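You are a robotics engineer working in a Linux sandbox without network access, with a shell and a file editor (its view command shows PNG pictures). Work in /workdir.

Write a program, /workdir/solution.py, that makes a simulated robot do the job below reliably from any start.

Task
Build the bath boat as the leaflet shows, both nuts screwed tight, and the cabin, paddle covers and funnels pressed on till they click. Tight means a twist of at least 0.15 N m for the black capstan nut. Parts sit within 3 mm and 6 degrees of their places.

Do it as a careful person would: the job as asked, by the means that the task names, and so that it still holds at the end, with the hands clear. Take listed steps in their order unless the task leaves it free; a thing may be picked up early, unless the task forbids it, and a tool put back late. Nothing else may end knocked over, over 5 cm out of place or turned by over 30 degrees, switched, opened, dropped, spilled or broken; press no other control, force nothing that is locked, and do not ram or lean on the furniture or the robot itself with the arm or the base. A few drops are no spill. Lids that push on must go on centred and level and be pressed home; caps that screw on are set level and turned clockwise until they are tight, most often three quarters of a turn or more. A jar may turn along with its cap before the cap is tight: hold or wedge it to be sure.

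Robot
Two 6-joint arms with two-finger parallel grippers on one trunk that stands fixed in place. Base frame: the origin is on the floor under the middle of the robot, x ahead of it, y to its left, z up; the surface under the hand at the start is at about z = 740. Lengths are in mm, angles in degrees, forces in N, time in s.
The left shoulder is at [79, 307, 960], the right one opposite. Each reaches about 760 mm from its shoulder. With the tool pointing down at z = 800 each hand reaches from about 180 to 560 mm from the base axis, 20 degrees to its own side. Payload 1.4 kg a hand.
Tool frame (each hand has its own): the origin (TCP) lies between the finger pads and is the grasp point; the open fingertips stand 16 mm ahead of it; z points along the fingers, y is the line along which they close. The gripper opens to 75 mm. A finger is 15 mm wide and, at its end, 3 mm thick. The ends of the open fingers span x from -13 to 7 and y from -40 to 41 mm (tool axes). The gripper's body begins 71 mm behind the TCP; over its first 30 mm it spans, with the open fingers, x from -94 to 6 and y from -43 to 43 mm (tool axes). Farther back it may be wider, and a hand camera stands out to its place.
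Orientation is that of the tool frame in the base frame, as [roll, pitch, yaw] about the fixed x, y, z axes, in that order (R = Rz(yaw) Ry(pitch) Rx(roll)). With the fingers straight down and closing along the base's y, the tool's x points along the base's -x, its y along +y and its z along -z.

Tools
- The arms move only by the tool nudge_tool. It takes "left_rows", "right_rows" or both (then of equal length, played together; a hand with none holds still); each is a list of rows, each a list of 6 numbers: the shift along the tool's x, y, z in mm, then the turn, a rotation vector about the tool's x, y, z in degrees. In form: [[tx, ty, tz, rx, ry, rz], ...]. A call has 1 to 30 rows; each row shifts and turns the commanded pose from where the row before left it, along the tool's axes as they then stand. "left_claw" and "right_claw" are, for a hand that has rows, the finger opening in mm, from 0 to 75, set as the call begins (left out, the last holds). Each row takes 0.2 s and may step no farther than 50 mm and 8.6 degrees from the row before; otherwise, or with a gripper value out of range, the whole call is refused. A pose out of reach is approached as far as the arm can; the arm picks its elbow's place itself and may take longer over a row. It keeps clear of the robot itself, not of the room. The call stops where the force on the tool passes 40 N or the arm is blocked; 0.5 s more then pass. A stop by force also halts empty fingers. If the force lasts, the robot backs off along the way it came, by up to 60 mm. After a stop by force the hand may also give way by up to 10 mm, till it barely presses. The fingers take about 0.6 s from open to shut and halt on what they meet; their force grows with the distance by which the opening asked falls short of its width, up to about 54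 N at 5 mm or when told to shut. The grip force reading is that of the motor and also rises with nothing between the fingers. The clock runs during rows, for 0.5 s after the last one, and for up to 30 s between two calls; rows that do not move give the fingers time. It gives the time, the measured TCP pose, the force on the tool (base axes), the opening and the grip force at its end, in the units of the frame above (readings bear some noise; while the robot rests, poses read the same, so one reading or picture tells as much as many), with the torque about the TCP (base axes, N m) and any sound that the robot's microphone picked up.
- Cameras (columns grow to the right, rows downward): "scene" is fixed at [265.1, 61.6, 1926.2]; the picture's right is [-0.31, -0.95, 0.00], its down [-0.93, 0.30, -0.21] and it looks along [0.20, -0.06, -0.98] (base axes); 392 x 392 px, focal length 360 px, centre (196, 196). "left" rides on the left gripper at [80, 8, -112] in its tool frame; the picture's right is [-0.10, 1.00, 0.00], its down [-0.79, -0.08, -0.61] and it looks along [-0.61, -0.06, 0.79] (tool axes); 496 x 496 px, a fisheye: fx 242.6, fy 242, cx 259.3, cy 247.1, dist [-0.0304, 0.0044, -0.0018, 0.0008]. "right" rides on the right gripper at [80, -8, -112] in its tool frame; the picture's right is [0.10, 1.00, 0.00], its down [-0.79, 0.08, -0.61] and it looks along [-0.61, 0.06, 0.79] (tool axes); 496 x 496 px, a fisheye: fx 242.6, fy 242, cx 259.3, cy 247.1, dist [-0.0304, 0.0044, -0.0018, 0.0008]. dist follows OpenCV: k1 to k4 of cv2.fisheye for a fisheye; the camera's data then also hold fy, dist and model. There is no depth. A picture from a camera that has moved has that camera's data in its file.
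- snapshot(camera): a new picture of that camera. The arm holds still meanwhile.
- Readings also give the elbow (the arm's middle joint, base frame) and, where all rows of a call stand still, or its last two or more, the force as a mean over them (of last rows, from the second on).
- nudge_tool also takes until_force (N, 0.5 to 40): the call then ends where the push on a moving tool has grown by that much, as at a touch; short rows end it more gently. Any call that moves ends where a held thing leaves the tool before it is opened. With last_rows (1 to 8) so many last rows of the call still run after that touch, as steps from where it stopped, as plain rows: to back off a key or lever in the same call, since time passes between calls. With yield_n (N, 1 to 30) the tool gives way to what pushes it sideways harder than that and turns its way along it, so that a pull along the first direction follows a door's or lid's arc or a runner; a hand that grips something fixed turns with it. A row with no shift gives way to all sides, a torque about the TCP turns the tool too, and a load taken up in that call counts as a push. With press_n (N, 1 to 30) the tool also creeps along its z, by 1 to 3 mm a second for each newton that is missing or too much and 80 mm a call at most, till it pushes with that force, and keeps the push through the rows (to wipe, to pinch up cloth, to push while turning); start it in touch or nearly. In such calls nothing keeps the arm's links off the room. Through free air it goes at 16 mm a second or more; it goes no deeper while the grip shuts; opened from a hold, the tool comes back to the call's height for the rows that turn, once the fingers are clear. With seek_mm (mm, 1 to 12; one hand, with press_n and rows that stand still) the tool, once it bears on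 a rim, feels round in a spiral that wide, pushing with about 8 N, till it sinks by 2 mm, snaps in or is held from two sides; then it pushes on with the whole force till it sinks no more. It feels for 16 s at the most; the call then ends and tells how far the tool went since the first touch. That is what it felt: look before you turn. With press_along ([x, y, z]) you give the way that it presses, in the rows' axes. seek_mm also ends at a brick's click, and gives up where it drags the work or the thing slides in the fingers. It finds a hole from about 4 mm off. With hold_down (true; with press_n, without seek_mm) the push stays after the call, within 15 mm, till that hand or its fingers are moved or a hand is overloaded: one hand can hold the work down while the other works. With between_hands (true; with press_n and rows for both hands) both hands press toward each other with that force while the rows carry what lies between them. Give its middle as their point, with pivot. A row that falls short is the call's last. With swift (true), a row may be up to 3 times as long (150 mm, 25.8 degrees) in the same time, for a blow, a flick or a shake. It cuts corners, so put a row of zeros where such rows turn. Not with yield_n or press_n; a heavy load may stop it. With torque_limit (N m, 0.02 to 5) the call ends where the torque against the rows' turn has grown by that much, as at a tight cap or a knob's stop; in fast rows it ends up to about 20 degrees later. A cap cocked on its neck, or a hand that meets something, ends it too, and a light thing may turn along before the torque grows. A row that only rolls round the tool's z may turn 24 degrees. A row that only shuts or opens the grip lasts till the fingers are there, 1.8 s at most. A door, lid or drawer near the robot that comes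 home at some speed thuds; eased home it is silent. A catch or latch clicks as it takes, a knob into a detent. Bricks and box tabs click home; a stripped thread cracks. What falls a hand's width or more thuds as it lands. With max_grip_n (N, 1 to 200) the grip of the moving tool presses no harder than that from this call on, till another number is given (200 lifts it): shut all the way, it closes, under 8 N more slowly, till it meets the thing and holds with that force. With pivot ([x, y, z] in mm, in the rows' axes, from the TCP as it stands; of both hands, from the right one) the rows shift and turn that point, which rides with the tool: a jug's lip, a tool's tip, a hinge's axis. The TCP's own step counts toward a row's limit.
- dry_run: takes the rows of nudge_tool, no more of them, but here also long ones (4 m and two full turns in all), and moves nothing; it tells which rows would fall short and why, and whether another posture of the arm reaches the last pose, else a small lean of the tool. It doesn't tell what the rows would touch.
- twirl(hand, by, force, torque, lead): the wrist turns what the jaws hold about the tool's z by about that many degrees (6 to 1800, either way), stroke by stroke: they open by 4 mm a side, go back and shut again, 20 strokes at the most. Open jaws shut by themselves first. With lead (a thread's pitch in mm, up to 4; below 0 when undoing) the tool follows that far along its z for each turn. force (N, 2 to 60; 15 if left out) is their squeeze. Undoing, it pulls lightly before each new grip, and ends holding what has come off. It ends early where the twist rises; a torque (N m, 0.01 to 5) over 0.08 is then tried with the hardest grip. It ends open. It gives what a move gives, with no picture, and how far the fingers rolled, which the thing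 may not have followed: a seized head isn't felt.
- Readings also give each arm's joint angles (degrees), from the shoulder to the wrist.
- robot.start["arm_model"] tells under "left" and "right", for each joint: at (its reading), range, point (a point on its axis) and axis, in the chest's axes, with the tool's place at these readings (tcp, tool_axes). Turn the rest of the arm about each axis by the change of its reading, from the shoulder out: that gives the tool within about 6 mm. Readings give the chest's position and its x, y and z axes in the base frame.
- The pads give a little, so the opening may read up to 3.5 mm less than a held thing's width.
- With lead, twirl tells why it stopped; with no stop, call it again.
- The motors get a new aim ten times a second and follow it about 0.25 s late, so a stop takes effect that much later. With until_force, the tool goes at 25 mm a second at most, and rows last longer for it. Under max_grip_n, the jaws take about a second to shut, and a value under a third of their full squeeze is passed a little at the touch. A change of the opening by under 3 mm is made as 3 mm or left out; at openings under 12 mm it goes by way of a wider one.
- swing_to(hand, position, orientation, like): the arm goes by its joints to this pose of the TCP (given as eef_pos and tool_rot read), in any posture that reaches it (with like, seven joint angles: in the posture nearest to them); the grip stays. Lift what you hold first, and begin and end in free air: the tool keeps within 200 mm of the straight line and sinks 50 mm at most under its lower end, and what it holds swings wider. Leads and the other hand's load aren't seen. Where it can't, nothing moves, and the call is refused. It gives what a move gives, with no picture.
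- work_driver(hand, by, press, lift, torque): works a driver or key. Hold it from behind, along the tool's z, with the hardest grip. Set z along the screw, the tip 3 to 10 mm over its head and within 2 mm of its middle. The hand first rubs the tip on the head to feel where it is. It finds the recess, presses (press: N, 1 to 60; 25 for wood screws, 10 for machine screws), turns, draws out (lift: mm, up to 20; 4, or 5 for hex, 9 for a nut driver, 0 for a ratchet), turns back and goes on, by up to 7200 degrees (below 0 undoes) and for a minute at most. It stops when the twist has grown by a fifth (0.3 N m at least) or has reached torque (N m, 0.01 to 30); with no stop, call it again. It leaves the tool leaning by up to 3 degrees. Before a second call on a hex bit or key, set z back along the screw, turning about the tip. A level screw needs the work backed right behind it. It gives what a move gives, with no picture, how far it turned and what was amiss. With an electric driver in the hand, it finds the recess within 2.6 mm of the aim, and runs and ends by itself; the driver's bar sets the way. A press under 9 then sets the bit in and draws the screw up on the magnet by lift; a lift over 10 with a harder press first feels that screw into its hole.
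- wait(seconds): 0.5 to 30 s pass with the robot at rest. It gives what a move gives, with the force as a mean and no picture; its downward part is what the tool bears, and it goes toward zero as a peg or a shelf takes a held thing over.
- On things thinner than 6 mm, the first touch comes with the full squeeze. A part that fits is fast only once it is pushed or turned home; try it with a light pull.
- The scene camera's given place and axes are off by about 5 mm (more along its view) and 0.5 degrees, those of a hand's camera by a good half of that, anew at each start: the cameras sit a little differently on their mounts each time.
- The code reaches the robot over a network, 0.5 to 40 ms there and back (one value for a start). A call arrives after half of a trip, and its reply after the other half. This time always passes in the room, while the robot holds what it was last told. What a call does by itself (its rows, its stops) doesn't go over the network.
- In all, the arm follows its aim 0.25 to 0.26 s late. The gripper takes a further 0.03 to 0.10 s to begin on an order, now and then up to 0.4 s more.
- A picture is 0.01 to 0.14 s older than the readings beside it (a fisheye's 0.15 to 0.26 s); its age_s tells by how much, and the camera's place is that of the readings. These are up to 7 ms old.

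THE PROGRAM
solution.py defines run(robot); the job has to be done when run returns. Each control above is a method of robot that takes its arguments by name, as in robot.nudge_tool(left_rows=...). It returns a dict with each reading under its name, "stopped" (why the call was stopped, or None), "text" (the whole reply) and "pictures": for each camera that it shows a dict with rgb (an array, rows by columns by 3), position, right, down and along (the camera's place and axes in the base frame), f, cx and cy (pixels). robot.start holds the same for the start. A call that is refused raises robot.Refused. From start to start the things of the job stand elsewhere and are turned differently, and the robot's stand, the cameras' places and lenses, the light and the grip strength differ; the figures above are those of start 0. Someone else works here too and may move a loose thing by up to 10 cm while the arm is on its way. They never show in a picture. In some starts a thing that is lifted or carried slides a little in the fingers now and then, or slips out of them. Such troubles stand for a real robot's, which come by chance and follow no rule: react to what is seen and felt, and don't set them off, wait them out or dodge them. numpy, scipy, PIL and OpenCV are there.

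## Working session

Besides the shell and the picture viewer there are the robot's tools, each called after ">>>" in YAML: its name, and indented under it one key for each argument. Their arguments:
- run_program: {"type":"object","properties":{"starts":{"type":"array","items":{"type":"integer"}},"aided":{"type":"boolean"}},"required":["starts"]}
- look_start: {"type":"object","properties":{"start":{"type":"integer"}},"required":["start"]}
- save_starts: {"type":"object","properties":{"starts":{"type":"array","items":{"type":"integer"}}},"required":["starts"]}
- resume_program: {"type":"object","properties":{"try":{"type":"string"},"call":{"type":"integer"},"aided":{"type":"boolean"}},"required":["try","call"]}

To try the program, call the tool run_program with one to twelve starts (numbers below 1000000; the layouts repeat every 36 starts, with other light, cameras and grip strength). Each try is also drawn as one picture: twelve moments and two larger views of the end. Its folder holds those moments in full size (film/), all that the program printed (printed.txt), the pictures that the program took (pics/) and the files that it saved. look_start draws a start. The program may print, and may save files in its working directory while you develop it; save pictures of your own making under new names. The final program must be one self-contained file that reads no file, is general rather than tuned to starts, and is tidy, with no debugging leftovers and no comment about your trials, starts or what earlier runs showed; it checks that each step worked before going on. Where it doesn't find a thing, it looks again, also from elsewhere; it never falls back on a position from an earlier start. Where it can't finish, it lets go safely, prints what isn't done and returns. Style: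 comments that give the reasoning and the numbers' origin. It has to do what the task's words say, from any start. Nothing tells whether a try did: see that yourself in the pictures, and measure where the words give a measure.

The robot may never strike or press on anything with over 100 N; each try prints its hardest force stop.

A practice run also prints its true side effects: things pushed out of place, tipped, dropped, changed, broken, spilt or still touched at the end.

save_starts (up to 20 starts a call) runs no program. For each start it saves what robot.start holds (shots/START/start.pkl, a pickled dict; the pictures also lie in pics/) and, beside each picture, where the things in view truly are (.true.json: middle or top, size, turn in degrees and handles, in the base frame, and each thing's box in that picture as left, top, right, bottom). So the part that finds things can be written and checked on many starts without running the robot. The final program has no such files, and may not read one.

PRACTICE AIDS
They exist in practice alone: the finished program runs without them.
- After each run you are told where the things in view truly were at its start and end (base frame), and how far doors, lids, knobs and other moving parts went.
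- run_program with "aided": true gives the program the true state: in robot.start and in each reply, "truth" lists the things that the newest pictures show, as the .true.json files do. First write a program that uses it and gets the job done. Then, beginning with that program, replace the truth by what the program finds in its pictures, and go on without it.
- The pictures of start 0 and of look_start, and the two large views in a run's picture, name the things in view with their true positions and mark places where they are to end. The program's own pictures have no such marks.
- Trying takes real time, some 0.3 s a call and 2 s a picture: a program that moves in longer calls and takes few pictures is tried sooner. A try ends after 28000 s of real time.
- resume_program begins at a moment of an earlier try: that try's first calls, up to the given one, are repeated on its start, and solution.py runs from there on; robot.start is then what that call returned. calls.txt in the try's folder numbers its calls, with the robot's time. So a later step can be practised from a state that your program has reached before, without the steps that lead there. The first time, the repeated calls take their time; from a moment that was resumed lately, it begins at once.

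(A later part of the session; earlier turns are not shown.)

>>> run_program:
  starts: [91,154,125,124,111,112,113,114,116,117,119,120]
  aided: true

```text
start 91: the program ran to its end; ended at 2970 s after 1280 calls; force stops 0; side effects: none; picture: runs/043_start91/film.png
truly, at the start (base frame, mm): blue boat hull middle [553.0, -65.0, 770.0], turned -98.0 degrees; steel ballast bar middle [449.0, -250.0, 750.0], turned -140.0 degrees; orange paddle wheels middle [542.0, -434.0, 774.0], turned -108.0 degrees; yellow rudder middle [766.0, -340.0, 745.0], turned 24.0 degrees; brown boat deck middle [686.0, -103.0, 751.0], turned -103.0 degrees; teal cabin roof middle [575.0, 163.0, 748.0], turned -168.0 degrees; cream wheelhouse middle [367.0, -149.0, 754.0], turned -110.0 degrees; white mast middle [540.0, -522.0, 787.0], turned -108.0 degrees; life ring middle [484.0, 252.0, 745.0], turned 51.0 degrees; black capstan nut middle [448.0, 87.0, 749.0], turned 10.0 degrees; black capstan nut middle [402.0, 223.0, 749.0], turned -40.0 degrees; red paddle cover middle [598.0, 274.0, 749.0], turned -130.0 degrees; green paddle cover middle [393.0, -34.0, 749.0], turned -134.0 degrees; white boat cabin middle [537.0, -288.0, 760.0], turned -178.0 degrees; yellow boat funnel middle [667.0, -305.0, 751.0], turned 178.0 degrees; yellow boat funnel middle [393.0, -328.0, 751.0], turned 126.0 degrees
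truly, at the end (base frame, mm): blue boat hull middle [398.0, -4.0, 770.0], turned -83.0 degrees; orange paddle wheels middle [399.0, -10.0, 771.0], turned -83.0 degrees; yellow rudder middle [381.0, 145.0, 769.0], turned 97.0 degrees; brown boat deck middle [401.0, -21.0, 791.0], turned -84.0 degrees; teal cabin roof middle [401.0, -15.0, 828.0], turned -82.0 degrees; cream wheelhouse middle [406.0, -47.0, 839.0], turned -82.0 degrees; white mast middle [411.0, -135.0, 825.0], turned 81.0 degrees; life ring middle [386.0, 106.0, 791.0], turned -152.0 degrees; black capstan nut middle [409.0, -94.0, 795.0], turned 174.0 degrees; black capstan nut middle [390.0, 65.0, 795.0], turned -158.0 degrees; red paddle cover middle [440.0, -6.0, 795.0], turned -83.0 degrees; green paddle cover middle [359.0, -15.0, 795.0], turned -83.0 degrees; white boat cabin middle [400.0, -15.0, 812.0], turned -84.0 degrees; yellow boat funnel middle [400.0, -13.0, 846.0], turned -84.0 degrees; yellow boat funnel middle [397.0, 15.0, 846.0], turned -74.0 degrees; wooden parts holder middle [530.0, -470.0, 758.0], turned -108.0 degrees
0:62 1:127 2:210 3:239 4:284 5:329 6:444 7:584 8:662 9:731 10:803 11:840 12:887 13:1014 14:1043 15:1078 ValueError('list.remove(x): x not in list')
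failed ['mast']

start 154: the program ran to its end; ended at 2584 s after 1183 calls; force stops 0; side effects: none; picture: runs/043_start154/film.png
truly, at the start (base frame, mm): blue boat hull middle [358.0, -65.0, 770.0], turned -88.0 degrees; steel ballast bar middle [237.0, -60.0, 750.0], turned -67.0 degrees; orange paddle wheels middle [427.0, -385.0, 774.0], turned -81.0 degrees; yellow rudder middle [185.0, -308.0, 745.0], turned 85.0 degrees; brown boat deck middle [493.0, -23.0, 751.0], turned -96.0 degrees; teal cabin roof middle [298.0, 278.0, 748.0], turned -129.0 degrees; cream wheelhouse middle [249.0, -343.0, 754.0], turned 75.0 degrees; white mast middle [465.0, -464.0, 787.0], turned -81.0 degrees; life ring middle [383.0, 381.0, 745.0], turned 144.0 degrees; black capstan nut middle [348.0, 179.0, 749.0], turned -90.0 degrees; black capstan nut middle [291.0, 376.0, 749.0], turned 117.0 degrees; red paddle cover middle [245.0, 46.0, 749.0], turned -26.0 degrees; green paddle cover middle [417.0, 295.0, 749.0], turned -101.0 degrees; white boat cabin middle [270.0, -461.0, 760.0], turned -81.0 degrees; yellow boat funnel middle [327.0, -286.0, 751.0], turned 123.0 degrees; yellow boat funnel middle [458.0, -303.0, 751.0], turned -105.0 degrees
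truly, at the end (base frame, mm): blue boat hull middle [379.0, 5.0, 770.0], turned -97.0 degrees; orange paddle wheels middle [377.0, -1.0, 771.0], turned -97.0 degrees; yellow rudder middle [398.0, 153.0, 769.0], turned 83.0 degrees; brown boat deck middle [377.0, -12.0, 791.0], turned -97.0 degrees; teal cabin roof middle [377.0, -7.0, 828.0], turned -97.0 degrees; cream wheelhouse middle [374.0, -38.0, 839.0], turned 173.0 degrees; white mast middle [363.0, -122.0, 825.0], turned -14.0 degrees; life ring middle [393.0, 114.0, 791.0], turned 88.0 degrees; black capstan nut middle [368.0, -85.0, 795.0], turned -124.0 degrees; black capstan nut middle [388.0, 74.0, 795.0], turned 14.0 degrees; red paddle cover middle [418.0, -7.0, 795.0], turned -97.0 degrees; green paddle cover middle [337.0, 3.0, 795.0], turned -97.0 degrees; white boat cabin middle [377.0, -6.0, 812.0], turned -97.0 degrees; yellow boat funnel middle [378.0, -4.0, 846.0], turned -68.0 degrees; yellow boat funnel middle [381.0, 24.0, 846.0], turned -67.0 degrees; wooden parts holder middle [431.0, -422.0, 758.0], turned -81.0 degrees
0:62 1:82 2:150 3:181 4:244 5:298 6:476 7:605 8:693 9:838 10:884 11:911 12:956 13:1019 14:1098 15:1133 16:1182 17:1183
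failed []

start 125: the program ran to its end; ended at 2321 s after 990 calls; force stops 0; side effects: none; picture: runs/043_start125/film.png
truly, at the start (base frame, mm): blue boat hull middle [551.0, -81.0, 770.0], turned -93.0 degrees; steel ballast bar middle [450.0, -403.0, 750.0], turned 23.0 degrees; orange paddle wheels middle [574.0, -383.0, 774.0], turned -100.0 degrees; yellow rudder middle [362.0, -227.0, 745.0], turned 130.0 degrees; brown boat deck middle [655.0, -83.0, 751.0], turned -97.0 degrees; teal cabin roof middle [583.0, 322.0, 748.0], turned 46.0 degrees; cream wheelhouse middle [526.0, -290.0, 754.0], turned -34.0 degrees; white mast middle [585.0, -470.0, 787.0], turned -100.0 degrees; life ring middle [397.0, 190.0, 745.0], turned 5.0 degrees; black capstan nut middle [445.0, 381.0, 749.0], turned -26.0 degrees; black capstan nut middle [510.0, 232.0, 749.0], turned 178.0 degrees; red paddle cover middle [591.0, 189.0, 749.0], turned -109.0 degrees; green paddle cover middle [469.0, 108.0, 749.0], turned -169.0 degrees; white boat cabin middle [424.0, -1.0, 760.0], turned -175.0 degrees; yellow boat funnel middle [395.0, -100.0, 751.0], turned -3.0 degrees; yellow boat funnel middle [364.0, -341.0, 751.0], turned 89.0 degrees
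truly, at the end (base frame, mm): blue boat hull middle [397.0, -22.0, 770.0], turned -82.0 degrees; orange paddle wheels middle [399.0, -28.0, 771.0], turned -81.0 degrees; yellow rudder middle [376.0, 125.0, 769.0], turned 98.0 degrees; brown boat deck middle [399.0, -38.0, 791.0], turned -81.0 degrees; teal cabin roof middle [398.0, -33.0, 828.0], turned -82.0 degrees; cream wheelhouse middle [402.0, -65.0, 839.0], turned 8.0 degrees; white mast middle [416.0, -149.0, 825.0], turned 80.0 degrees; life ring middle [381.0, 87.0, 791.0], turned 33.0 degrees; black capstan nut middle [387.0, 46.0, 795.0], turned 178.0 degrees; black capstan nut middle [410.0, -112.0, 795.0], turned -86.0 degrees; red paddle cover middle [438.0, -22.0, 795.0], turned -81.0 degrees; green paddle cover middle [358.0, -35.0, 795.0], turned -81.0 degrees; white boat cabin middle [398.0, -33.0, 812.0], turned -81.0 degrees; yellow boat funnel middle [398.0, -31.0, 846.0], turned -71.0 degrees; yellow boat funnel middle [394.0, -3.0, 846.0], turned 72.0 degrees; wooden parts holder middle [567.0, -422.0, 758.0], turned -100.0 degrees
0:62 1:121 2:166 3:204 4:235 5:280 6:392 7:567 8:642 9:696 10:737 11:763 12:828 13:892 14:918 15:947 16:989 17:990
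failed []

start 124: the program ran to its end; ended at 2571 s after 1165 calls; force stops 0; side effects: none; picture: runs/043_start124/film.png
truly, at the start (base frame, mm): blue boat hull middle [514.0, 126.0, 770.0], turned 101.0 degrees; steel ballast bar middle [433.0, 82.0, 750.0], turned 165.0 degrees; orange paddle wheels middle [674.0, -136.0, 774.0], turned -80.0 degrees; yellow rudder middle [634.0, -250.0, 749.0], turned -113.0 degrees; brown boat deck middle [627.0, 147.0, 751.0], turned -79.0 degrees; teal cabin roof middle [613.0, 445.0, 748.0], turned 34.0 degrees; cream wheelhouse middle [503.0, -113.0, 754.0], turned -147.0 degrees; white mast middle [713.0, -214.0, 787.0], turned -80.0 degrees; life ring middle [377.0, 324.0, 745.0], turned 24.0 degrees; black capstan nut middle [347.0, 104.0, 749.0], turned -35.0 degrees; black capstan nut middle [338.0, -7.0, 749.0], turned 55.0 degrees; red paddle cover middle [383.0, 499.0, 749.0], turned -22.0 degrees; green paddle cover middle [303.0, 448.0, 749.0], turned -172.0 degrees; white boat cabin middle [505.0, -357.0, 760.0], turned 165.0 degrees; yellow boat funnel middle [701.0, -26.0, 751.0], turned 48.0 degrees; yellow boat funnel middle [616.0, -63.0, 751.0], turned -48.0 degrees
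truly, at the end (base frame, mm): blue boat hull middle [409.0, -74.0, 770.0], turned 119.0 degrees; orange paddle wheels middle [404.0, -67.0, 771.0], turned -61.0 degrees; yellow rudder middle [481.0, -203.0, 769.0], turned 119.0 degrees; brown boat deck middle [400.0, -60.0, 791.0], turned 119.0 degrees; teal cabin roof middle [403.0, -65.0, 828.0], turned 119.0 degrees; cream wheelhouse middle [388.0, -37.0, 839.0], turned 119.0 degrees; white mast middle [345.0, 38.0, 825.0], turned 16.0 degrees; life ring middle [463.0, -171.0, 791.0], turned 14.0 degrees; black capstan nut middle [442.0, -134.0, 795.0], turned -179.0 degrees; black capstan nut middle [364.0, 5.0, 795.0], turned -92.0 degrees; red paddle cover middle [369.0, -89.0, 795.0], turned 119.0 degrees; green paddle cover middle [440.0, -49.0, 795.0], turned 120.0 degrees; white boat cabin middle [403.0, -65.0, 812.0], turned 119.0 degrees; yellow boat funnel middle [404.0, -67.0, 846.0], turned 139.0 degrees; yellow boat funnel middle [418.0, -91.0, 846.0], turned -50.0 degrees
0:62 1:101 2:157 3:191 4:249 5:428 6:541 7:676 8:762 9:809 10:864 11:912 12:979 13:1038 14:1065 15:1119 16:1164 17:1165
failed []

start 111: the program ran to its end; ended at 2320 s after 1004 calls; force stops 0; side effects: none; picture: runs/043_start111/film.png
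truly, at the start (base frame, mm): blue boat hull middle [354.0, 108.0, 770.0], turned 70.0 degrees; steel ballast bar middle [230.0, 187.0, 750.0], turned 8.0 degrees; orange paddle wheels middle [465.0, -198.0, 774.0], turned -93.0 degrees; yellow rudder middle [427.0, -119.0, 745.0], turned 162.0 degrees; brown boat deck middle [537.0, 83.0, 751.0], turned 97.0 degrees; teal cabin roof middle [433.0, 497.0, 748.0], turned 68.0 degrees; cream wheelhouse middle [625.0, -173.0, 754.0], turned 136.0 degrees; white mast middle [486.0, -283.0, 787.0], turned -93.0 degrees; life ring middle [404.0, 390.0, 745.0], turned -100.0 degrees; black capstan nut middle [339.0, 363.0, 749.0], turned 19.0 degrees; black capstan nut middle [261.0, 359.0, 749.0], turned -20.0 degrees; red paddle cover middle [273.0, 559.0, 749.0], turned -87.0 degrees; green paddle cover middle [511.0, 311.0, 749.0], turned 161.0 degrees; white boat cabin middle [308.0, -134.0, 760.0], turned 158.0 degrees; yellow boat funnel middle [539.0, -368.0, 751.0], turned -164.0 degrees; yellow boat funnel middle [573.0, -276.0, 751.0], turned 64.0 degrees
truly, at the end (base frame, mm): blue boat hull middle [413.0, 11.0, 770.0], turned 88.0 degrees; orange paddle wheels middle [412.0, 18.0, 771.0], turned -92.0 degrees; yellow rudder middle [409.0, -139.0, 769.0], turned 88.0 degrees; brown boat deck middle [413.0, 27.0, 791.0], turned 88.0 degrees; teal cabin roof middle [413.0, 22.0, 828.0], turned 88.0 degrees; cream wheelhouse middle [415.0, 54.0, 839.0], turned 178.0 degrees; white mast middle [417.0, 139.0, 825.0], turned -15.0 degrees; life ring middle [409.0, -100.0, 791.0], turned -91.0 degrees; black capstan nut middle [411.0, -58.0, 795.0], turned 7.0 degrees; black capstan nut middle [415.0,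 102.0, 795.0], turned 52.0 degrees; red paddle cover middle [372.0, 18.0, 795.0], turned 88.0 degrees; green paddle cover middle [454.0, 16.0, 795.0], turned 88.0 degrees; white boat cabin middle [413.0, 21.0, 812.0], turned 88.0 degrees; yellow boat funnel middle [412.0, -9.0, 846.0], turned -75.0 degrees; yellow boat funnel middle [413.0, 19.0, 846.0], turned 98.0 degrees; wooden parts holder middle [462.0, -238.0, 758.0], turned -93.0 degrees
0:63 1:96 2:144 3:172 4:255 5:284 6:387 7:507 8:588 9:678 10:739 11:764 12:819 13:891 14:923 15:952 16:1003 17:1004
failed []

start 112: the program ran to its end; ended at 2290 s after 986 calls; force stops 0; side effects: none; picture: runs/043_start112/film.png
truly, at the start (base frame, mm): blue boat hull middle [471.0, 118.0, 770.0], turned 97.0 degrees; steel ballast bar middle [284.0, -332.0, 750.0], turned -108.0 degrees; orange paddle wheels middle [536.0, -211.0, 774.0], turned -103.0 degrees; yellow rudder middle [303.0, -52.0, 745.0], turned -109.0 degrees; brown boat deck middle [629.0, 153.0, 751.0], turned -94.0 degrees; teal cabin roof middle [606.0, 397.0, 748.0], turned -175.0 degrees; cream wheelhouse middle [367.0, -22.0, 754.0], turned 104.0 degrees; white mast middle [541.0, -299.0, 787.0], turned -103.0 degrees; life ring middle [374.0, 243.0, 745.0], turned 80.0 degrees; black capstan nut middle [303.0, 127.0, 749.0], turned 58.0 degrees; black capstan nut middle [431.0, 463.0, 749.0], turned -170.0 degrees; red paddle cover middle [545.0, 466.0, 749.0], turned 6.0 degrees; green paddle cover middle [352.0, 320.0, 749.0], turned -173.0 degrees; white boat cabin middle [406.0, -303.0, 760.0], turned 98.0 degrees; yellow boat funnel middle [280.0, -136.0, 751.0], turned 10.0 degrees; yellow boat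 funnel middle [641.0, -185.0, 751.0], turned 84.0 degrees
truly, at the end (base frame, mm): blue boat hull middle [380.0, 1.0, 770.0], turned 82.0 degrees; orange paddle wheels middle [380.0, 8.0, 771.0], turned -98.0 degrees; yellow rudder middle [358.0, -146.0, 769.0], turned 82.0 degrees; brown boat deck middle [383.0, 18.0, 791.0], turned 82.0 degrees; teal cabin roof middle [383.0, 13.0, 828.0], turned 81.0 degrees; cream wheelhouse middle [388.0, 44.0, 839.0], turned 171.0 degrees; white mast middle [402.0, 130.0, 825.0], turned -38.0 degrees; life ring middle [364.0, -110.0, 791.0], turned 111.0 degrees; black capstan nut middle [393.0, 92.0, 795.0], turned -144.0 degrees; black capstan nut middle [370.0, -67.0, 795.0], turned -44.0 degrees; red paddle cover middle [341.0, 14.0, 795.0], turned 82.0 degrees; green paddle cover middle [422.0, 2.0, 795.0], turned 82.0 degrees; white boat cabin middle [382.0, 12.0, 812.0], turned 82.0 degrees; yellow boat funnel middle [382.0, 10.0, 846.0], turned 72.0 degrees; yellow boat funnel middle [378.0, -18.0, 846.0], turned -10.0 degrees; wooden parts holder middle [525.0, -250.0, 758.0], turned -104.0 degrees
0:62 1:96 2:148 3:190 4:234 5:286 6:398 7:525 8:619 9:659 10:716 11:746 12:815 13:879 14:904 15:937 16:985 17:986
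failed []

start 113: the simulator could not run this start; take another

start 114: the program ran to its end; ended at 2412 s after 1079 calls; force stops 1, the hardest at 40 N; side effects: none; picture: runs/043_start114/film.png
truly, at the start (base frame, mm): blue boat hull middle [487.0, 48.0, 770.0], turned -93.0 degrees; steel ballast bar middle [674.0, -222.0, 750.0], turned -15.0 degrees; orange paddle wheels middle [523.0, -250.0, 774.0], turned -93.0 degrees; yellow rudder middle [658.0, -90.0, 745.0], turned 107.0 degrees; brown boat deck middle [582.0, 38.0, 751.0], turned -92.0 degrees; teal cabin roof middle [469.0, 496.0, 748.0], turned 76.0 degrees; cream wheelhouse middle [442.0, -151.0, 754.0], turned -95.0 degrees; white mast middle [545.0, -336.0, 787.0], turned -93.0 degrees; life ring middle [344.0, 515.0, 745.0], turned -20.0 degrees; black capstan nut middle [386.0, 350.0, 749.0], turned 173.0 degrees; black capstan nut middle [546.0, 286.0, 749.0], turned -14.0 degrees; red paddle cover middle [314.0, 439.0, 749.0], turned 64.0 degrees; green paddle cover middle [361.0, 156.0, 749.0], turned -50.0 degrees; white boat cabin middle [409.0, -333.0, 760.0], turned 94.0 degrees; yellow boat funnel middle [362.0, -243.0, 751.0], turned 158.0 degrees; yellow boat funnel middle [368.0, -165.0, 751.0], turned -91.0 degrees
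truly, at the end (base frame, mm): blue boat hull middle [381.0, 21.0, 770.0], turned -85.0 degrees; orange paddle wheels middle [381.0, 14.0, 771.0], turned -84.0 degrees; yellow rudder middle [414.0, 195.0, 745.0], turned 126.0 degrees; brown boat deck middle [382.0, 4.0, 791.0], turned -85.0 degrees; teal cabin roof middle [382.0, 10.0, 828.0], turned -84.0 degrees; cream wheelhouse middle [386.0, -22.0, 839.0], turned 5.0 degrees; white mast middle [393.0, -107.0, 825.0], turned -68.0 degrees; life ring middle [372.0, 132.0, 791.0], turned -101.0 degrees; black capstan nut middle [389.0, -70.0, 795.0], turned 90.0 degrees; black capstan nut middle [374.0, 89.0, 795.0], turned 131.0 degrees; red paddle cover middle [422.0, 18.0, 795.0], turned -85.0 degrees; green paddle cover middle [341.0, 10.0, 795.0], turned -84.0 degrees; white boat cabin middle [382.0, 10.0, 812.0], turned -84.0 degrees; yellow boat funnel middle [379.0, 40.0, 846.0], turned -66.0 degrees; yellow boat funnel middle [382.0, 12.0, 846.0], turned -76.0 degrees; wooden parts holder middle [522.0, -290.0, 758.0], turned -92.0 degrees
0:62 1:96 2:162 3:189 4:289 5:319 6:428 7:602 8:679 9:743 10:808 11:835 12:900 13:939 14:967 15:995 ValueError('list.remove(x): x not in list')
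failed ['mast']

start 116: the simulator could not run this start; take another

start 117: the program ran to its end; ended at 2461 s after 1026 calls; force stops 0; side effects: none; picture: runs/043_start117/film.png
truly, at the start (base frame, mm): blue boat hull middle [424.0, -6.0, 770.0], turned -95.0 degrees; steel ballast bar middle [331.0, -336.0, 750.0], turned -90.0 degrees; orange paddle wheels middle [487.0, -306.0, 774.0], turned -93.0 degrees; yellow rudder middle [414.0, -216.0, 745.0], turned 83.0 degrees; brown boat deck middle [540.0, 34.0, 751.0], turned -92.0 degrees; teal cabin roof middle [598.0, 373.0, 748.0], turned 95.0 degrees; cream wheelhouse middle [401.0, -283.0, 754.0], turned -102.0 degrees; white mast middle [508.0, -391.0, 787.0], turned -93.0 degrees; life ring middle [292.0, -42.0, 745.0], turned 168.0 degrees; black capstan nut middle [351.0, 125.0, 749.0], turned -66.0 degrees; black capstan nut middle [316.0, 332.0, 749.0], turned 11.0 degrees; red paddle cover middle [376.0, 458.0, 749.0], turned 145.0 degrees; green paddle cover middle [296.0, 187.0, 749.0], turned -87.0 degrees; white boat cabin middle [236.0, -236.0, 760.0], turned -71.0 degrees; yellow boat funnel middle [296.0, -148.0, 751.0], turned -62.0 degrees; yellow boat funnel middle [393.0, -432.0, 751.0], turned 2.0 degrees
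truly, at the end (base frame, mm): blue boat hull middle [438.0, 10.0, 770.0], turned -105.0 degrees; orange paddle wheels middle [436.0, 3.0, 771.0], turned -105.0 degrees; yellow rudder middle [477.0, 153.0, 769.0], turned 75.0 degrees; brown boat deck middle [433.0, -7.0, 791.0], turned -105.0 degrees; teal cabin roof middle [435.0, -3.0, 828.0], turned -105.0 degrees; cream wheelhouse middle [426.0, -34.0, 839.0], turned -15.0 degrees; white mast middle [404.0, -115.0, 825.0], turned 133.0 degrees; life ring middle [467.0, 116.0, 791.0], turned -68.0 degrees; black capstan nut middle [456.0, 76.0, 795.0], turned 65.0 degrees; black capstan nut middle [414.0, -78.0, 795.0], turned 95.0 degrees; red paddle cover middle [475.0, -8.0, 795.0], turned -105.0 degrees; green paddle cover middle [396.0, 13.0, 795.0], turned -105.0 degrees; white boat cabin middle [434.0, -1.0, 812.0], turned -105.0 degrees; yellow boat funnel middle [442.0, 28.0, 846.0], turned 106.0 degrees; yellow boat funnel middle [435.0, 1.0, 846.0], turned 138.0 degrees; wooden parts holder middle [484.0, -345.0, 758.0], turned -93.0 degrees
0:62 1:78 2:128 3:154 4:203 5:253 6:370 7:500 8:581 9:641 10:701 11:750 12:818 13:920 14:946 15:979 16:1025 17:1026
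failed []

start 119: the program ran to its end; ended at 2418 s after 1005 calls; force stops 0; side effects: none; picture: runs/043_start119/film.png
truly, at the start (base frame, mm): blue boat hull middle [452.0, -116.0, 770.0], turned 45.0 degrees; steel ballast bar middle [247.0, -315.0, 750.0], turned 82.0 degrees; orange paddle wheels middle [481.0, -364.0, 774.0], turned -133.0 degrees; yellow rudder middle [364.0, -579.0, 745.0], turned -165.0 degrees; brown boat deck middle [642.0, -119.0, 751.0], turned -98.0 degrees; teal cabin roof middle [610.0, 163.0, 748.0], turned 122.0 degrees; cream wheelhouse middle [634.0, -430.0, 754.0], turned 144.0 degrees; white mast middle [442.0, -442.0, 787.0], turned -133.0 degrees; life ring middle [446.0, 313.0, 745.0], turned -162.0 degrees; black capstan nut middle [493.0, 197.0, 749.0], turned 153.0 degrees; black capstan nut middle [526.0, 295.0, 749.0], turned 80.0 degrees; red paddle cover middle [751.0, 139.0, 749.0], turned 82.0 degrees; green paddle cover middle [567.0, 363.0, 749.0], turned 126.0 degrees; white boat cabin middle [323.0, -420.0, 760.0], turned -108.0 degrees; yellow boat funnel middle [475.0, -585.0, 751.0], turned 124.0 degrees; yellow boat funnel middle [322.0, -320.0, 751.0], turned -174.0 degrees
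truly, at the end (base frame, mm): blue boat hull middle [388.0, -3.0, 770.0], turned 89.0 degrees; orange paddle wheels middle [387.0, 4.0, 771.0], turned -90.0 degrees; yellow rudder middle [386.0, -152.0, 769.0], turned 89.0 degrees; brown boat deck middle [388.0, 13.0, 791.0], turned 89.0 degrees; teal cabin roof middle [389.0, 8.0, 828.0], turned 89.0 degrees; cream wheelhouse middle [389.0, 40.0, 839.0], turned -90.0 degrees; white mast middle [390.0, 125.0, 825.0], turned 166.0 degrees; life ring middle [387.0, -116.0, 791.0], turned 56.0 degrees; black capstan nut middle [387.0, -72.0, 795.0], turned 106.0 degrees; black capstan nut middle [389.0, 88.0, 795.0], turned -135.0 degrees; red paddle cover middle [347.0, 4.0, 795.0], turned 89.0 degrees; green paddle cover middle [429.0, 2.0, 795.0], turned 89.0 degrees; white boat cabin middle [388.0, 7.0, 812.0], turned 89.0 degrees; yellow boat funnel middle [388.0, 5.0, 846.0], turned 69.0 degrees; yellow boat funnel middle [388.0, -23.0, 846.0], turned -71.0 degrees; wooden parts holder middle [454.0, -392.0, 758.0], turned -134.0 degrees
0:62 1:82 2:156 3:184 4:230 5:275 6:397 7:532 8:616 9:681 10:740 11:770 12:829 13:890 14:921 15:950 16:1004 17:1005
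failed []

start 120: the program ran to its end; ended at 2426 s after 1100 calls; force stops 0; side effects: none; picture: runs/043_start120/film.png
truly, at the start (base frame, mm): blue boat hull middle [408.0, 145.0, 770.0], turned -88.0 degrees; steel ballast bar middle [340.0, -166.0, 750.0], turned -92.0 degrees; orange paddle wheels middle [537.0, -156.0, 774.0], turned -60.0 degrees; yellow rudder middle [433.0, -250.0, 745.0], turned 112.0 degrees; brown boat deck middle [520.0, 151.0, 751.0], turned -93.0 degrees; teal cabin roof middle [253.0, 220.0, 748.0], turned -72.0 degrees; cream wheelhouse middle [287.0, -275.0, 754.0], turned -131.0 degrees; white mast middle [601.0, -216.0, 787.0], turned -60.0 degrees; life ring middle [532.0, 379.0, 745.0], turned 157.0 degrees; black capstan nut middle [386.0, 509.0, 749.0], turned 160.0 degrees; black capstan nut middle [269.0, 443.0, 749.0], turned 117.0 degrees; red paddle cover middle [221.0, 570.0, 749.0], turned 110.0 degrees; green paddle cover middle [270.0, 368.0, 749.0], turned -105.0 degrees; white boat cabin middle [261.0, 66.0, 760.0], turned -111.0 degrees; yellow boat funnel middle [538.0, -39.0, 751.0], turned -139.0 degrees; yellow boat funnel middle [341.0, -77.0, 751.0], turned -135.0 degrees
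truly, at the end (base frame, mm): blue boat hull middle [406.0, 4.0, 770.0], turned -88.0 degrees; orange paddle wheels middle [405.0, -2.0, 771.0], turned -88.0 degrees; yellow rudder middle [400.0, 152.0, 769.0], turned 92.0 degrees; brown boat deck middle [406.0, -13.0, 791.0], turned -88.0 degrees; teal cabin roof middle [406.0, -8.0, 828.0], turned -87.0 degrees; cream wheelhouse middle [408.0, -39.0, 839.0], turned -88.0 degrees; white mast middle [409.0, -125.0, 825.0], turned 47.0 degrees; life ring middle [401.0, 115.0, 791.0], turned -61.0 degrees; black capstan nut middle [403.0, 73.0, 795.0], turned 93.0 degrees; black capstan nut middle [409.0, -87.0, 795.0], turned -129.0 degrees; red paddle cover middle [446.0, -2.0, 795.0], turned -88.0 degrees; green paddle cover middle [365.0, -5.0, 795.0], turned -88.0 degrees; white boat cabin middle [406.0, -7.0, 812.0], turned -88.0 degrees; yellow boat funnel middle [405.0, 23.0, 846.0], turned 103.0 degrees; yellow boat funnel middle [405.0, -5.0, 846.0], turned -65.0 degrees; wooden parts holder middle [574.0, -198.0, 758.0], turned -56.0 degrees
0:63 1:80 2:150 3:179 4:235 5:264 6:382 7:513 8:614 9:749 10:822 11:852 12:918 13:986 14:1015 15:1044 16:1099 17:1100
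failed []
```

```bash
cd /workdir; dev/sb 043; dev/lg 043_91 16 | head -70
```

```text
111:  4 no way to put down bar.; 9 green cover is not where it was.;
112: 
113:  4 bar not sit right.; 4 bar not go on.; 4 bar not sit right.; 4 bar not go on.; 7 a finger has come down on top of second nut.;
114:  4 bar not sit right.; 7 arm fell short.; 10 (left hand): force on tool passed its limit at 40 N (rea; 16 something has displaced rudder.; 15x 16 no hand can bring rudder to its place.;
116:  1 (left hand): held thing left tool; 9x 1 hull is nowhere to be seen.;
117:  5 (left hand): held thing left tool; 13 second funnel has turned in fingers.;
119: 
120:  8 cabin is not where it was.; 9 no way to put down green cover.; 16 mast is not where it was.;
124:  5 (left hand): held thing left tool; 5 deck not go on.; 7 second nut is not where it was.;
125:  9 a finger has come down on top of green cover.;
154:  5 boat is not where it was.; 2x 6 first nut is not where it was.; 7 a finger has come down on top of second nut.; 8 arm fell short.; 9 green cover not go on.; 14 (right hand): held thing left tool; 14 wheelhouse is not where it was.;
91:  1 second nut is not where it was.; 9 (right hand): held thing left tool; 10 arm fell short.; 11 roof lies other way round.; 13 second funnel has turned in fingers.; 16 something has displaced rudder.; 15x 16 no hand can bring rudder to its place.;
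== 16 mast call 1078
 pick mast right at [539 -525] lean 20 w 16 skew 0 cost 0.9 call 1078
 #1082 see r mast 1.08/73
 #1084 see r mast 1.06/71
 #1088 see r mast 1.17/72
 held: span 14.8 pinch [-2.1 0.1 7] planned [-0 -0 8] turned [1 0.3 0.9]
 insert mast lean 20 call 1088
 vantage 80 [102 234] 0.71 231 116
 #1092 see r mast 1.02/72 deck 1.31/349 hull! 0.00/0 roof 1.42/329
 #1093 see l deck 1.32/245 hull! 0.00/0 roof 1.25/384 mast 1.11/66
 aside [-0 0 0] [-1 1 1 -1 -1 1]
 #1095 see r mast 1.12/85 deck 1.38/351 hull! 0.00/0 roof 1.38/343
 #1096 see l deck 1.37/230 hull! 0.00/0 roof 1.27/385 mast 1.16/69
 hover [0 0] [-0.6 1.9 5.3] [-2.1 -0.3 0.2] [0 0 0.7]
 #1098 see r mast 1.22/85 deck 1.33/357 hull! 0.00/0 roof 1.32/302
 #1099 see l deck 1.37/229 hull! 0.00/0 roof 1.29/385 mast 1.05/70
 hover [0 0] [-1.4 -0.7 2.6] [-0.1 0.1 -0.2] [-0.8 0 0.7]
 down [-0.5 -0.6 -6.1] [-0 0.3 0.4]
 home [-0.2 -0.2 2.1] [-1.1 -0.2 1.9]
 home [-0.6 0.7 2.6] [-0.1 -0.9 4.3]
 home [-0.4 2.5 2.8] [-0.2 -0.9 5.3]
 home [-0.4 4.2 3.2] [-0.2 -1.5 7.2]
 #1106 see r mast 0.96/59 deck 1.22/358 hull! 0.00/0 roof 1.15/293
 #1107 see l deck 1.33/232 hull! 0.00/0 roof 1.25/386 mast 1.16/55
 there [0.2 -0.4 1.2] [-0.5 -0.8 -0.6] [0.3 0.3 0.1]
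 #1111 see l deck 1.40/231 hull! 0.00/0 roof 1.25/385 mast 1.17/93
 #1112 see r deck 1.37/370 hull! 0.00/0 roof 1.29/298 mast 1.03/69
 misfit 2 [0.4 -0.6 1.2 0.3 -0.1 -0]
 #1113 see l deck 1.40/230 hull! 0.00/0 roof 1.22/385 rudde! 0.00/0
 #1117 see l deck 1.29/343 hull 1.41/29 roof 1.27/237 rudde 1.24/102
 misfit 1 [0.1 1.3 11.4 2.2 -1.2 -0]
 #1119 see l deck 1.31/430 hull 0.98/62 roof 1.02/175 rudde 1.07/110
 misfit 2 [3.1 -5.2 3.9 -4.7 -4.7 -0.4]
 #1121 see l deck 1.18/274 hull 1.12/166 roof 1.20/70 rudde 1.01/145
 misfit 3 [1.7 -0.6 3.9 -3.1 -1.8 0.9]
Setback: something has displaced the rudder.
Setback: no hand can bring the rudder to its place.
 drag hull [405 7 770] -76 left touch [-107 17 46] lean 5 way [28 -5 -0] call 1127
 #1129 see l deck 1.37/422 hull! 0.00/11 roof 1.44/367
 find deck call 1134
 sightings deck [(0.19, 410, -8, 790), (0.18, 410, -8, 790)]
 sightings deck [(0.19, 410, -8, 790), (0.19, 410, -8, 790)]
 sightings deck [(0.2, 410, -10, 790), (0.18, 410, -8, 790)]
 sightings deck [(0.19, 410, -10, 790), (0.18, 410, -8, 790)]
 sightings deck [(0.19, 410, -8, 790), (0.19, 410, -8, 790)]
 sightings deck [(0.19, 410, -10, 790), (0.18, 410, -8, 790)]
 sightings deck [(0.27, 408, -9, 789), (0.25, 408, -9, 789)]
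 sightings deck [(0.31, 410, -9, 790), (0.29, 410, -9, 790)]
 sightings deck [(0.29, 410, -9, 790), (0.28, 410, -9, 790)]
 sightings deck [(0.29, 410, -9, 790), (0.28, 410, -9, 790)]
 sightings deck [(0.29, 410, -9, 790), (0.28, 410, -9, 790)]
 sightings deck [(0.3, 410, -9, 790), (0.29, 410, -9, 790)]
 found at [410 -9 791] up [0 0 1] call 1164
 drag hull [406 7 770] -76 left touch [-107 17 46] lean 5 way [26 -5 -0] call 1164
 #1166 see l deck 1.38/361 hull! 0.00/10 roof 1.43/273
 find deck call 1171
 sightings deck [(0.19, 410, -10, 790), (0.18, 410, -8, 790)]
 sightings deck [(0.19, 410, -11, 790), (0.18, 410, -8, 790)]
 sightings deck [(0.19, 410, -10, 790), (0.18, 410, -8, 790)]
 sightings deck [(0.2, 410, -11, 790), (0.18, 410, -8, 790)]
 sightings deck [(0.2, 410, -10, 790), (0.18, 410, -8, 790)]
 sightings deck [(0.19, 410, -10, 790), (0.18, 410, -8, 790)]
 sightings deck [(0.27, 409, -9, 790), (0.26, 409, -9, 790)]
 sightings deck [(0.31, 410, -9, 790), (0.3, 410, -8, 790)]
 sightings deck [(0.3, 410, -8, 790), (0.28, 410, -9, 790)]
 sightings deck [(0.3, 410, -8, 790), (0.28, 410, -9, 790)]
 sightings deck [(0.3, 410, -8, 790), (0.28, 410, -9, 790)]
 sightings deck [(0.3, 410, -9, 790), (0.3, 410, -8, 790)]
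 found at [411 -9 791] up [0 0 1] call 1201
 drag hull [406 7 770] -76 left touch [-107 17 46] lean 5 way [26 -6 -0] call 1201
```

```bash
cd /workdir && dev/lg 043_116 1 | head -40; ls runs/043_start116 runs/043_start113; tail -3 runs/043_start116/log.txt runs/043_start113/log.txt; free -m
```

```text
== 1 moor call 62
 pick cabin right at [420 -41] lean 0 w 34.0 skew 0 cost 1.1 call 62
 #64 see r cabin 1.19/575
 ends [84.9 83.3]
 #66 see r cabin 1.13/640
 ends [166 163.2]
 #70 see r cabin 1.27/457
 held: span 33.3 pinch [-0.4 0.1 7.7] planned [0 0 8] turned [0.7 -0.4 0.2]
 put cabin at [472 -268] lean 1 call 70
 #73 see r cabin 1.26/459
 #81 see r cabin 1.29/597
 pick ballast bar right at [488 -117] lean 0 w 17.6 skew 0 cost 0.1 call 81
 #84 see r bar 1.20/151
 #86 see r bar 1.22/179
 #92 see r bar 1.10/124
 held: span 17.6 pinch [-0.1 -0.1 6.8] planned [0 0 8] turned [-0.2 0.1 0.7]
 put ballast bar at [532 -172] lean 0 call 92
 #96 see r bar 1.21/120
 #105 see r bar 1.16/155
 pick hull left at [585 30] lean 30 w 4 skew 0 cost 2.7 call 105
 #108 see l hull 1.29/958
 #110 see l hull 1.31/813
 #116 see l hull 1.23/742
 held: span 3.6 pinch [-1.8 -0 7.3] planned [-0 0 8] turned [0 -0.2 0.2]
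 put hull at [416 5] lean 30 call 116
 #117 {'stopped': 'stopped in row 8 (left hand): the held thing left the tool; the commanded pose is now the m
Setback: stopped in row 8 (left hand): the held thing left the tool; the commanded pose is now the measured on
 find hull call 120
 sightings hull [(0.16, 508, 65, 827)]
 sightings hull [(0.09, 529, 8, 830)]
 sightings hull [(0.16, 523, 16, 817)]
 sightings hull [(0.15, 507, 66, 827)]
 sightings hull [(0.15, 507, 66, 827)]
 sightings hull [(0.14, 510, 60, 822)]
 sightings hull [(0.25, 531, 32, 781)]
 sightings hull [(0.13, 489, 45, 827)]
 sightings hull [(0.15, 491, 36, 827)]
 sightings hull [(0.15, 491, 36, 827)]
 sightings hull [(0.15, 491, 36, 827)]
 sightings hull [(0.15, 491, 36, 827)]
runs/043_start113:
calls.pkl
log.txt
looks.pkl
pics
printed.txt
solution.py
state0.pkl
state1.pkl
state2.pkl
state3.pkl
state4.pkl
state5.pkl
state6.pkl
state7.pkl

runs/043_start116:
calls.pkl
log.txt
looks.pkl
pics
printed.txt
solution.py
state0.pkl
               total        used        free      shared  buff/cache   available
Mem:            3984         404        3285          13         560        3579
Swap:              0           0           0tail: option used in invalid context -- 3
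```

```bash
cd /workdir && dev/lg 043_114 10 | head -60; grep TRUE runs/043_start114/log.txt
```

```text
== 10 red cover call 743
 pick red cover left at [326 438] lean 0 w 56.0 skew 0 cost 5.5 call 743
 #746 see l cover 1.26/310
 #748 see l cover 1.25/330
 #752 see l cover 1.21/321
 held: span 55.8 pinch [-0.4 0 7.6] planned [0 0 8] turned [-0.1 0.2 -0.5]
 put red cover at [424 284] lean 0 call 752
 #754 see l cover 1.22/330
 #761 see l cover 1.26/313
 pick red cover left at [427 285] lean 10 w 56.0 skew 0 cost 2.5 call 761
 #764 see l cover 1.29/263
 #766 see l cover 1.29/314
 #772 see l cover 1.25/315
 held: span 55.4 pinch [0.5 -0.1 7.9] planned [0 0 8] turned [0.1 0.7 0]
 insert red cover lean 10 call 772
 vantage 80 [101 316] 1.0 360 180
 #775 see l cover 1.27/316 deck 1.30/487 hull 0.63/28
 #776 see r deck 1.11/122 hull 1.35/175 cover 1.29/70
 aside [8 0.8 0] [-1 1 1 -1 -1 1]
 #779 see l cover 1.20/162 deck 1.32/487 hull 0.77/48
 #780 see r deck 1.30/201 hull 1.37/169 cover 1.15/76
 hover [0 0] [0.3 0.8 3.7] [-0.1 0.7 0.1] [0.1 0.2 0.9]
 down [1.3 -0.3 1.3] [0.9 -0.8 5.5]
 #783 see l cover 1.24/156 deck 1.30/481 hull 0.83/45
 #784 see r deck 1.28/172 hull 1.33/175 cover 1.12/77
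 hover [0 0] [0.2 2.6 3.4] [0.3 2.9 0.5] [1.6 -0.5 7.1]
 #786 see l cover 1.27/155 deck 1.28/507 hull 0.89/44
 #787 see r deck 1.31/215 hull 1.37/171 cover 1.19/82
 hover [0 0] [1 0.1 3.4] [-0.2 -0.1 0.1] [-0.1 0.4 0.8]
 down [0.2 0.3 -5.6] [-0.1 0.4 0.9]
 #789 see l cover 1.27/133 deck 1.29/519 hull 0.92/40
 #790 see r deck 1.32/218 hull 1.35/174 cover 1.15/78
 there [0.5 0.4 2.9] [-0.2 0.6 0.3] [-0.1 0.4 0.9]
 #794 see r deck 1.27/189 hull 1.34/179 cover 0.97/116
 #795 see l deck 1.21/516 hull 0.97/43 cover 1.21/136
 misfit 2 [0.3 0.3 1.3 -0.4 0.5 0]
 #798 see l deck 1.31/545 hull! 0.00/23 cover 1.29/165
 #801 see l deck 1.31/647 hull 0.68/30 cover 1.22/80
 pushed left 10 [2.5 -0 0.1] [0.6 0.5 14.7]
 #805 {'stopped': 'stopped in row 3 (left hand): the force on the tool passed its limit at 40 N (the readings 
Setback: stopped in row 3 (left hand): the force on the tool passed its limit at 40 N (the readings are from a
 TRUE red cover [-0.6 0.1 0.5] yaw 0.0 tilt 0 hull [372.0, 14.0, 770.0] -81.0
 cpu 8
  TRUE rudder [-0.8  0.7  0.4] yaw -179.0 tilt 0 hull [386.0, 22.0, 770.0] -84.0
  TRUE wheels [-1.   0.4  0.2] yaw 0.0 tilt 4 hull [385.0, 22.0, 770.0] -84.0
  TRUE ballast bar [1.1 0.4 0.4] yaw -179.0 tilt 0 hull [381.0, 30.0, 770.0] -87.0
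  TRUE deck [1.  0.1 0.9] yaw 0.0 tilt 0 hull [381.0, 30.0, 770.0] -87.0
  TRUE first nut [0.7 0.1 0. ] yaw -145.0 tilt 0 hull [385.0, 25.0, 770.0] -79.0
  TRUE second nut [0.2 0.8 0. ] yaw 175.0 tilt 0 hull [372.0, 14.0, 770.0] -81.0
  TRUE cabin [0.2 0.3 0. ] yaw 0.0 tilt 0 hull [372.0, 14.0, 770.0] -81.0
  TRUE green cover [ 0.7 -0.3  0.5] yaw 1.0 tilt 0 hull [372.0, 14.0, 770.0] -81.0
  TRUE red cover [-0.6  0.1  0.5] yaw 0.0 tilt 0 hull [372.0, 14.0, 770.0] -81.0
  TRUE roof [-0.8  0.3  0.7] yaw 1.0 tilt 0 hull [372.0, 14.0, 770.0] -81.0
  TRUE first funnel [-0.4  0.   0.5] yaw 19.0 tilt 0 hull [372.0, 14.0, 770.0] -81.0
  TRUE second funnel [0.1 0.6 0.5] yaw 9.0 tilt 0 hull [372.0, 14.0, 770.0] -81.0
  TRUE wheelhouse [-0.1  2.2  0.5] yaw 91.0 tilt 0 hull [372.0, 14.0, 770.0] -81.0
  TRUE life ring [ 1.5 -1.   0.4] yaw -20.0 tilt 0 hull [372.0, 14.0, 770.0] -81.0
```

```bash
cd /workdir/dev && export OMP_NUM_THREADS=1; cat sn.py cl.py; python3 cl.py 043_start116 116 122 hull | cut -c1-260; python3 sn.py 043_start116 120 136; wc -l ../runs/043_start116/log.txt ../runs/043_start113/log.txt; tail -n 4 ../runs/043_start113/log.txt; tail -n 3 ../runs/043_start116/log.txt; ls -la ../runs/043_start11[36]/log.txt ../runs/043_start*/film.png | awk '{print $6,$7,$8,$9}'
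```

```text
# python3 sn.py RUN a b [max]: the snapshots between two calls
from tools import *
def snaps(run,a,b):
    with open(f'/workdir/runs/{run}/calls.pkl','rb') as f:
        for i in range(b+1):
            n,kw,r=pickle.load(f)
            if i>=a and n=='snapshot': yield i,kw['camera'],unpack(r)['pictures'][kw['camera']]
if __name__=='__main__':
    ims=[label(cv2.resize(p['rgb'],(380,380),interpolation=cv2.INTER_AREA),str(i)) for i,s,p in snaps(sys.argv[1],int(sys.argv[2]),int(sys.argv[3]))][:int(sys.argv[4]) if len(sys.argv)>4 else 3]
    out(grid(ims,3))
# python3 cl.py RUN a b [names]: calls with pose, force, truth
from tools import *
run,a,b=sys.argv[1],int(sys.argv[2]),int(sys.argv[3]);side=None
with open(f'/workdir/runs/{run}/calls.pkl','rb') as f:
    for i in range(b+1):
        n,kw,r=pickle.load(f)
        side=kw.get('hand') or kw.get('camera') or ('left' if 'left_rows' in kw else 'right')
        if i<a: continue
        if n=='snapshot':
            print(i,'snap',' '.join(f"{k} {t['centre']} y{t['yaw']:.0f} t{t['tilt']}" for k in sys.argv[4:] for t in r.get('truth',[]) if k in t['name']))
        else: print(i,n[:5],side[0],len(kw.get(side+'_rows',[])),r[side+'_eef_pos'],r[side+'_tool_rot'],'F',r.get(side+'_mean force',r[side+'_force']),'w',r[side+'_grip_width'],r['stopped'] or '',r.get('heard') or '')
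116 snap hull [570.0, 34.0, 788.0] y-78 t2
117 nudge l 25 [500.2, 32.7, 836.0] [-173.9, 26.0, 104.3] F [-0.7, 0.3, 0.5] w 0.0 stopped in row 8 (left hand): the held thing left the tool; the commanded pose is now the measured one 
118 swing l 0 [500.4, 32.9, 836.1] [-173.9, 26.0, 104.4] F [0.9, -0.9, 0.4] w 0.0  
119 nudge l 2 [500.4, 33.0, 836.1] [-173.9, 26.0, 104.4] F [-0.47, -0.17, -0.08] w 12.0  
120 nudge l 6 [497.1, 40.6, 856.1] [-172.9, 25.0, 104.9] F [0.04, -0.25, -1.03] w 12.0  
121 nudge l 17 [475.7, 25.0, 883.0] [167.4, -15.9, 56.3] F [2.35, -2.45, 0.19] w 74.5  
122 snap hull [524.0, 34.0, 770.0] y-76 t0
  197 ../runs/043_start116/log.txt
  569 ../runs/043_start113/log.txt
  766 total
  TRUE second nut [-0.  -0.4  0. ] yaw -34.0 tilt 0 hull [398.0, 10.0, 770.0] -91.0
   cpu 316
== 8 cabin call 801
 pick cabin right at [ 267. -125.] lean 0 w 34.0 skew 0 cost 11.7 call 801
   sightings hull [(0.14, 491, 46, 824)]
   sightings hull [(0.14, 506, 67, 830)]
   sightings hull [(0.13, 520, 17, 823)]
Jan 1 1970 ../runs/043_start111/film.png
Jan 1 1970 ../runs/043_start112/film.png
Jan 4 14:57 ../runs/043_start113/log.txt
Jan 1 1970 ../runs/043_start114/film.png
Jan 4 14:57 ../runs/043_start116/log.txt
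Jan 1 1970 ../runs/043_start117/film.png
Jan 1 1970 ../runs/043_start119/film.png
Jan 1 1970 ../runs/043_start120/film.png
Jan 1 1970 ../runs/043_start124/film.png
Jan 1 1970 ../runs/043_start125/film.png
Jan 1 1970 ../runs/043_start154/film.png
Jan 1 1970 ../runs/043_start91/film.png
```

View /workdir/tmp/m.png

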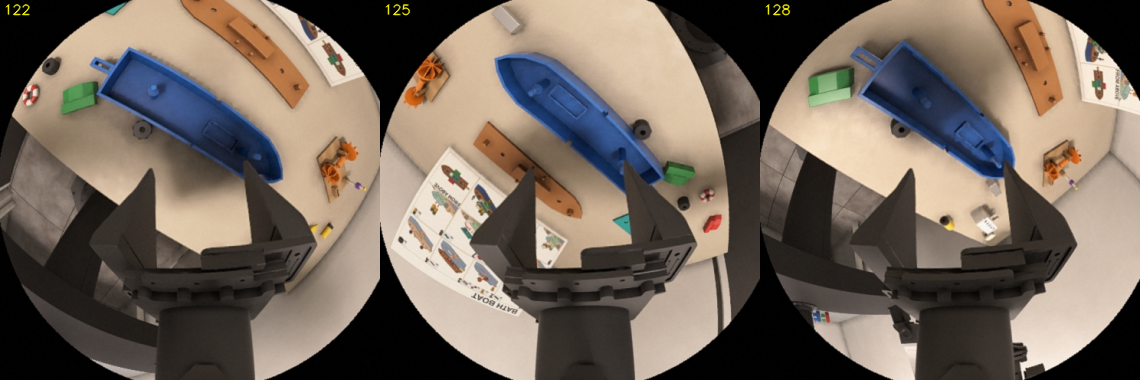

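```bash
cd /workdir/dev && export OMP_NUM_THREADS=1; python3 cl.py 043_start114 150 1079 rudder | grep "snap rudder" | awk '{z=$6; if(z!=p) print; p=z}' | cut -c1-100 | tail -n 20; dmesg 2>/dev/null | tail -n 5
```

```text
156 snap rudder [371.0, 171.0, 770.0] y97 t2
161 snap rudder [371.0, 171.0, 769.0] y97 t0
427 snap rudder [408.0, 189.0, 745.0] y129 t82
```

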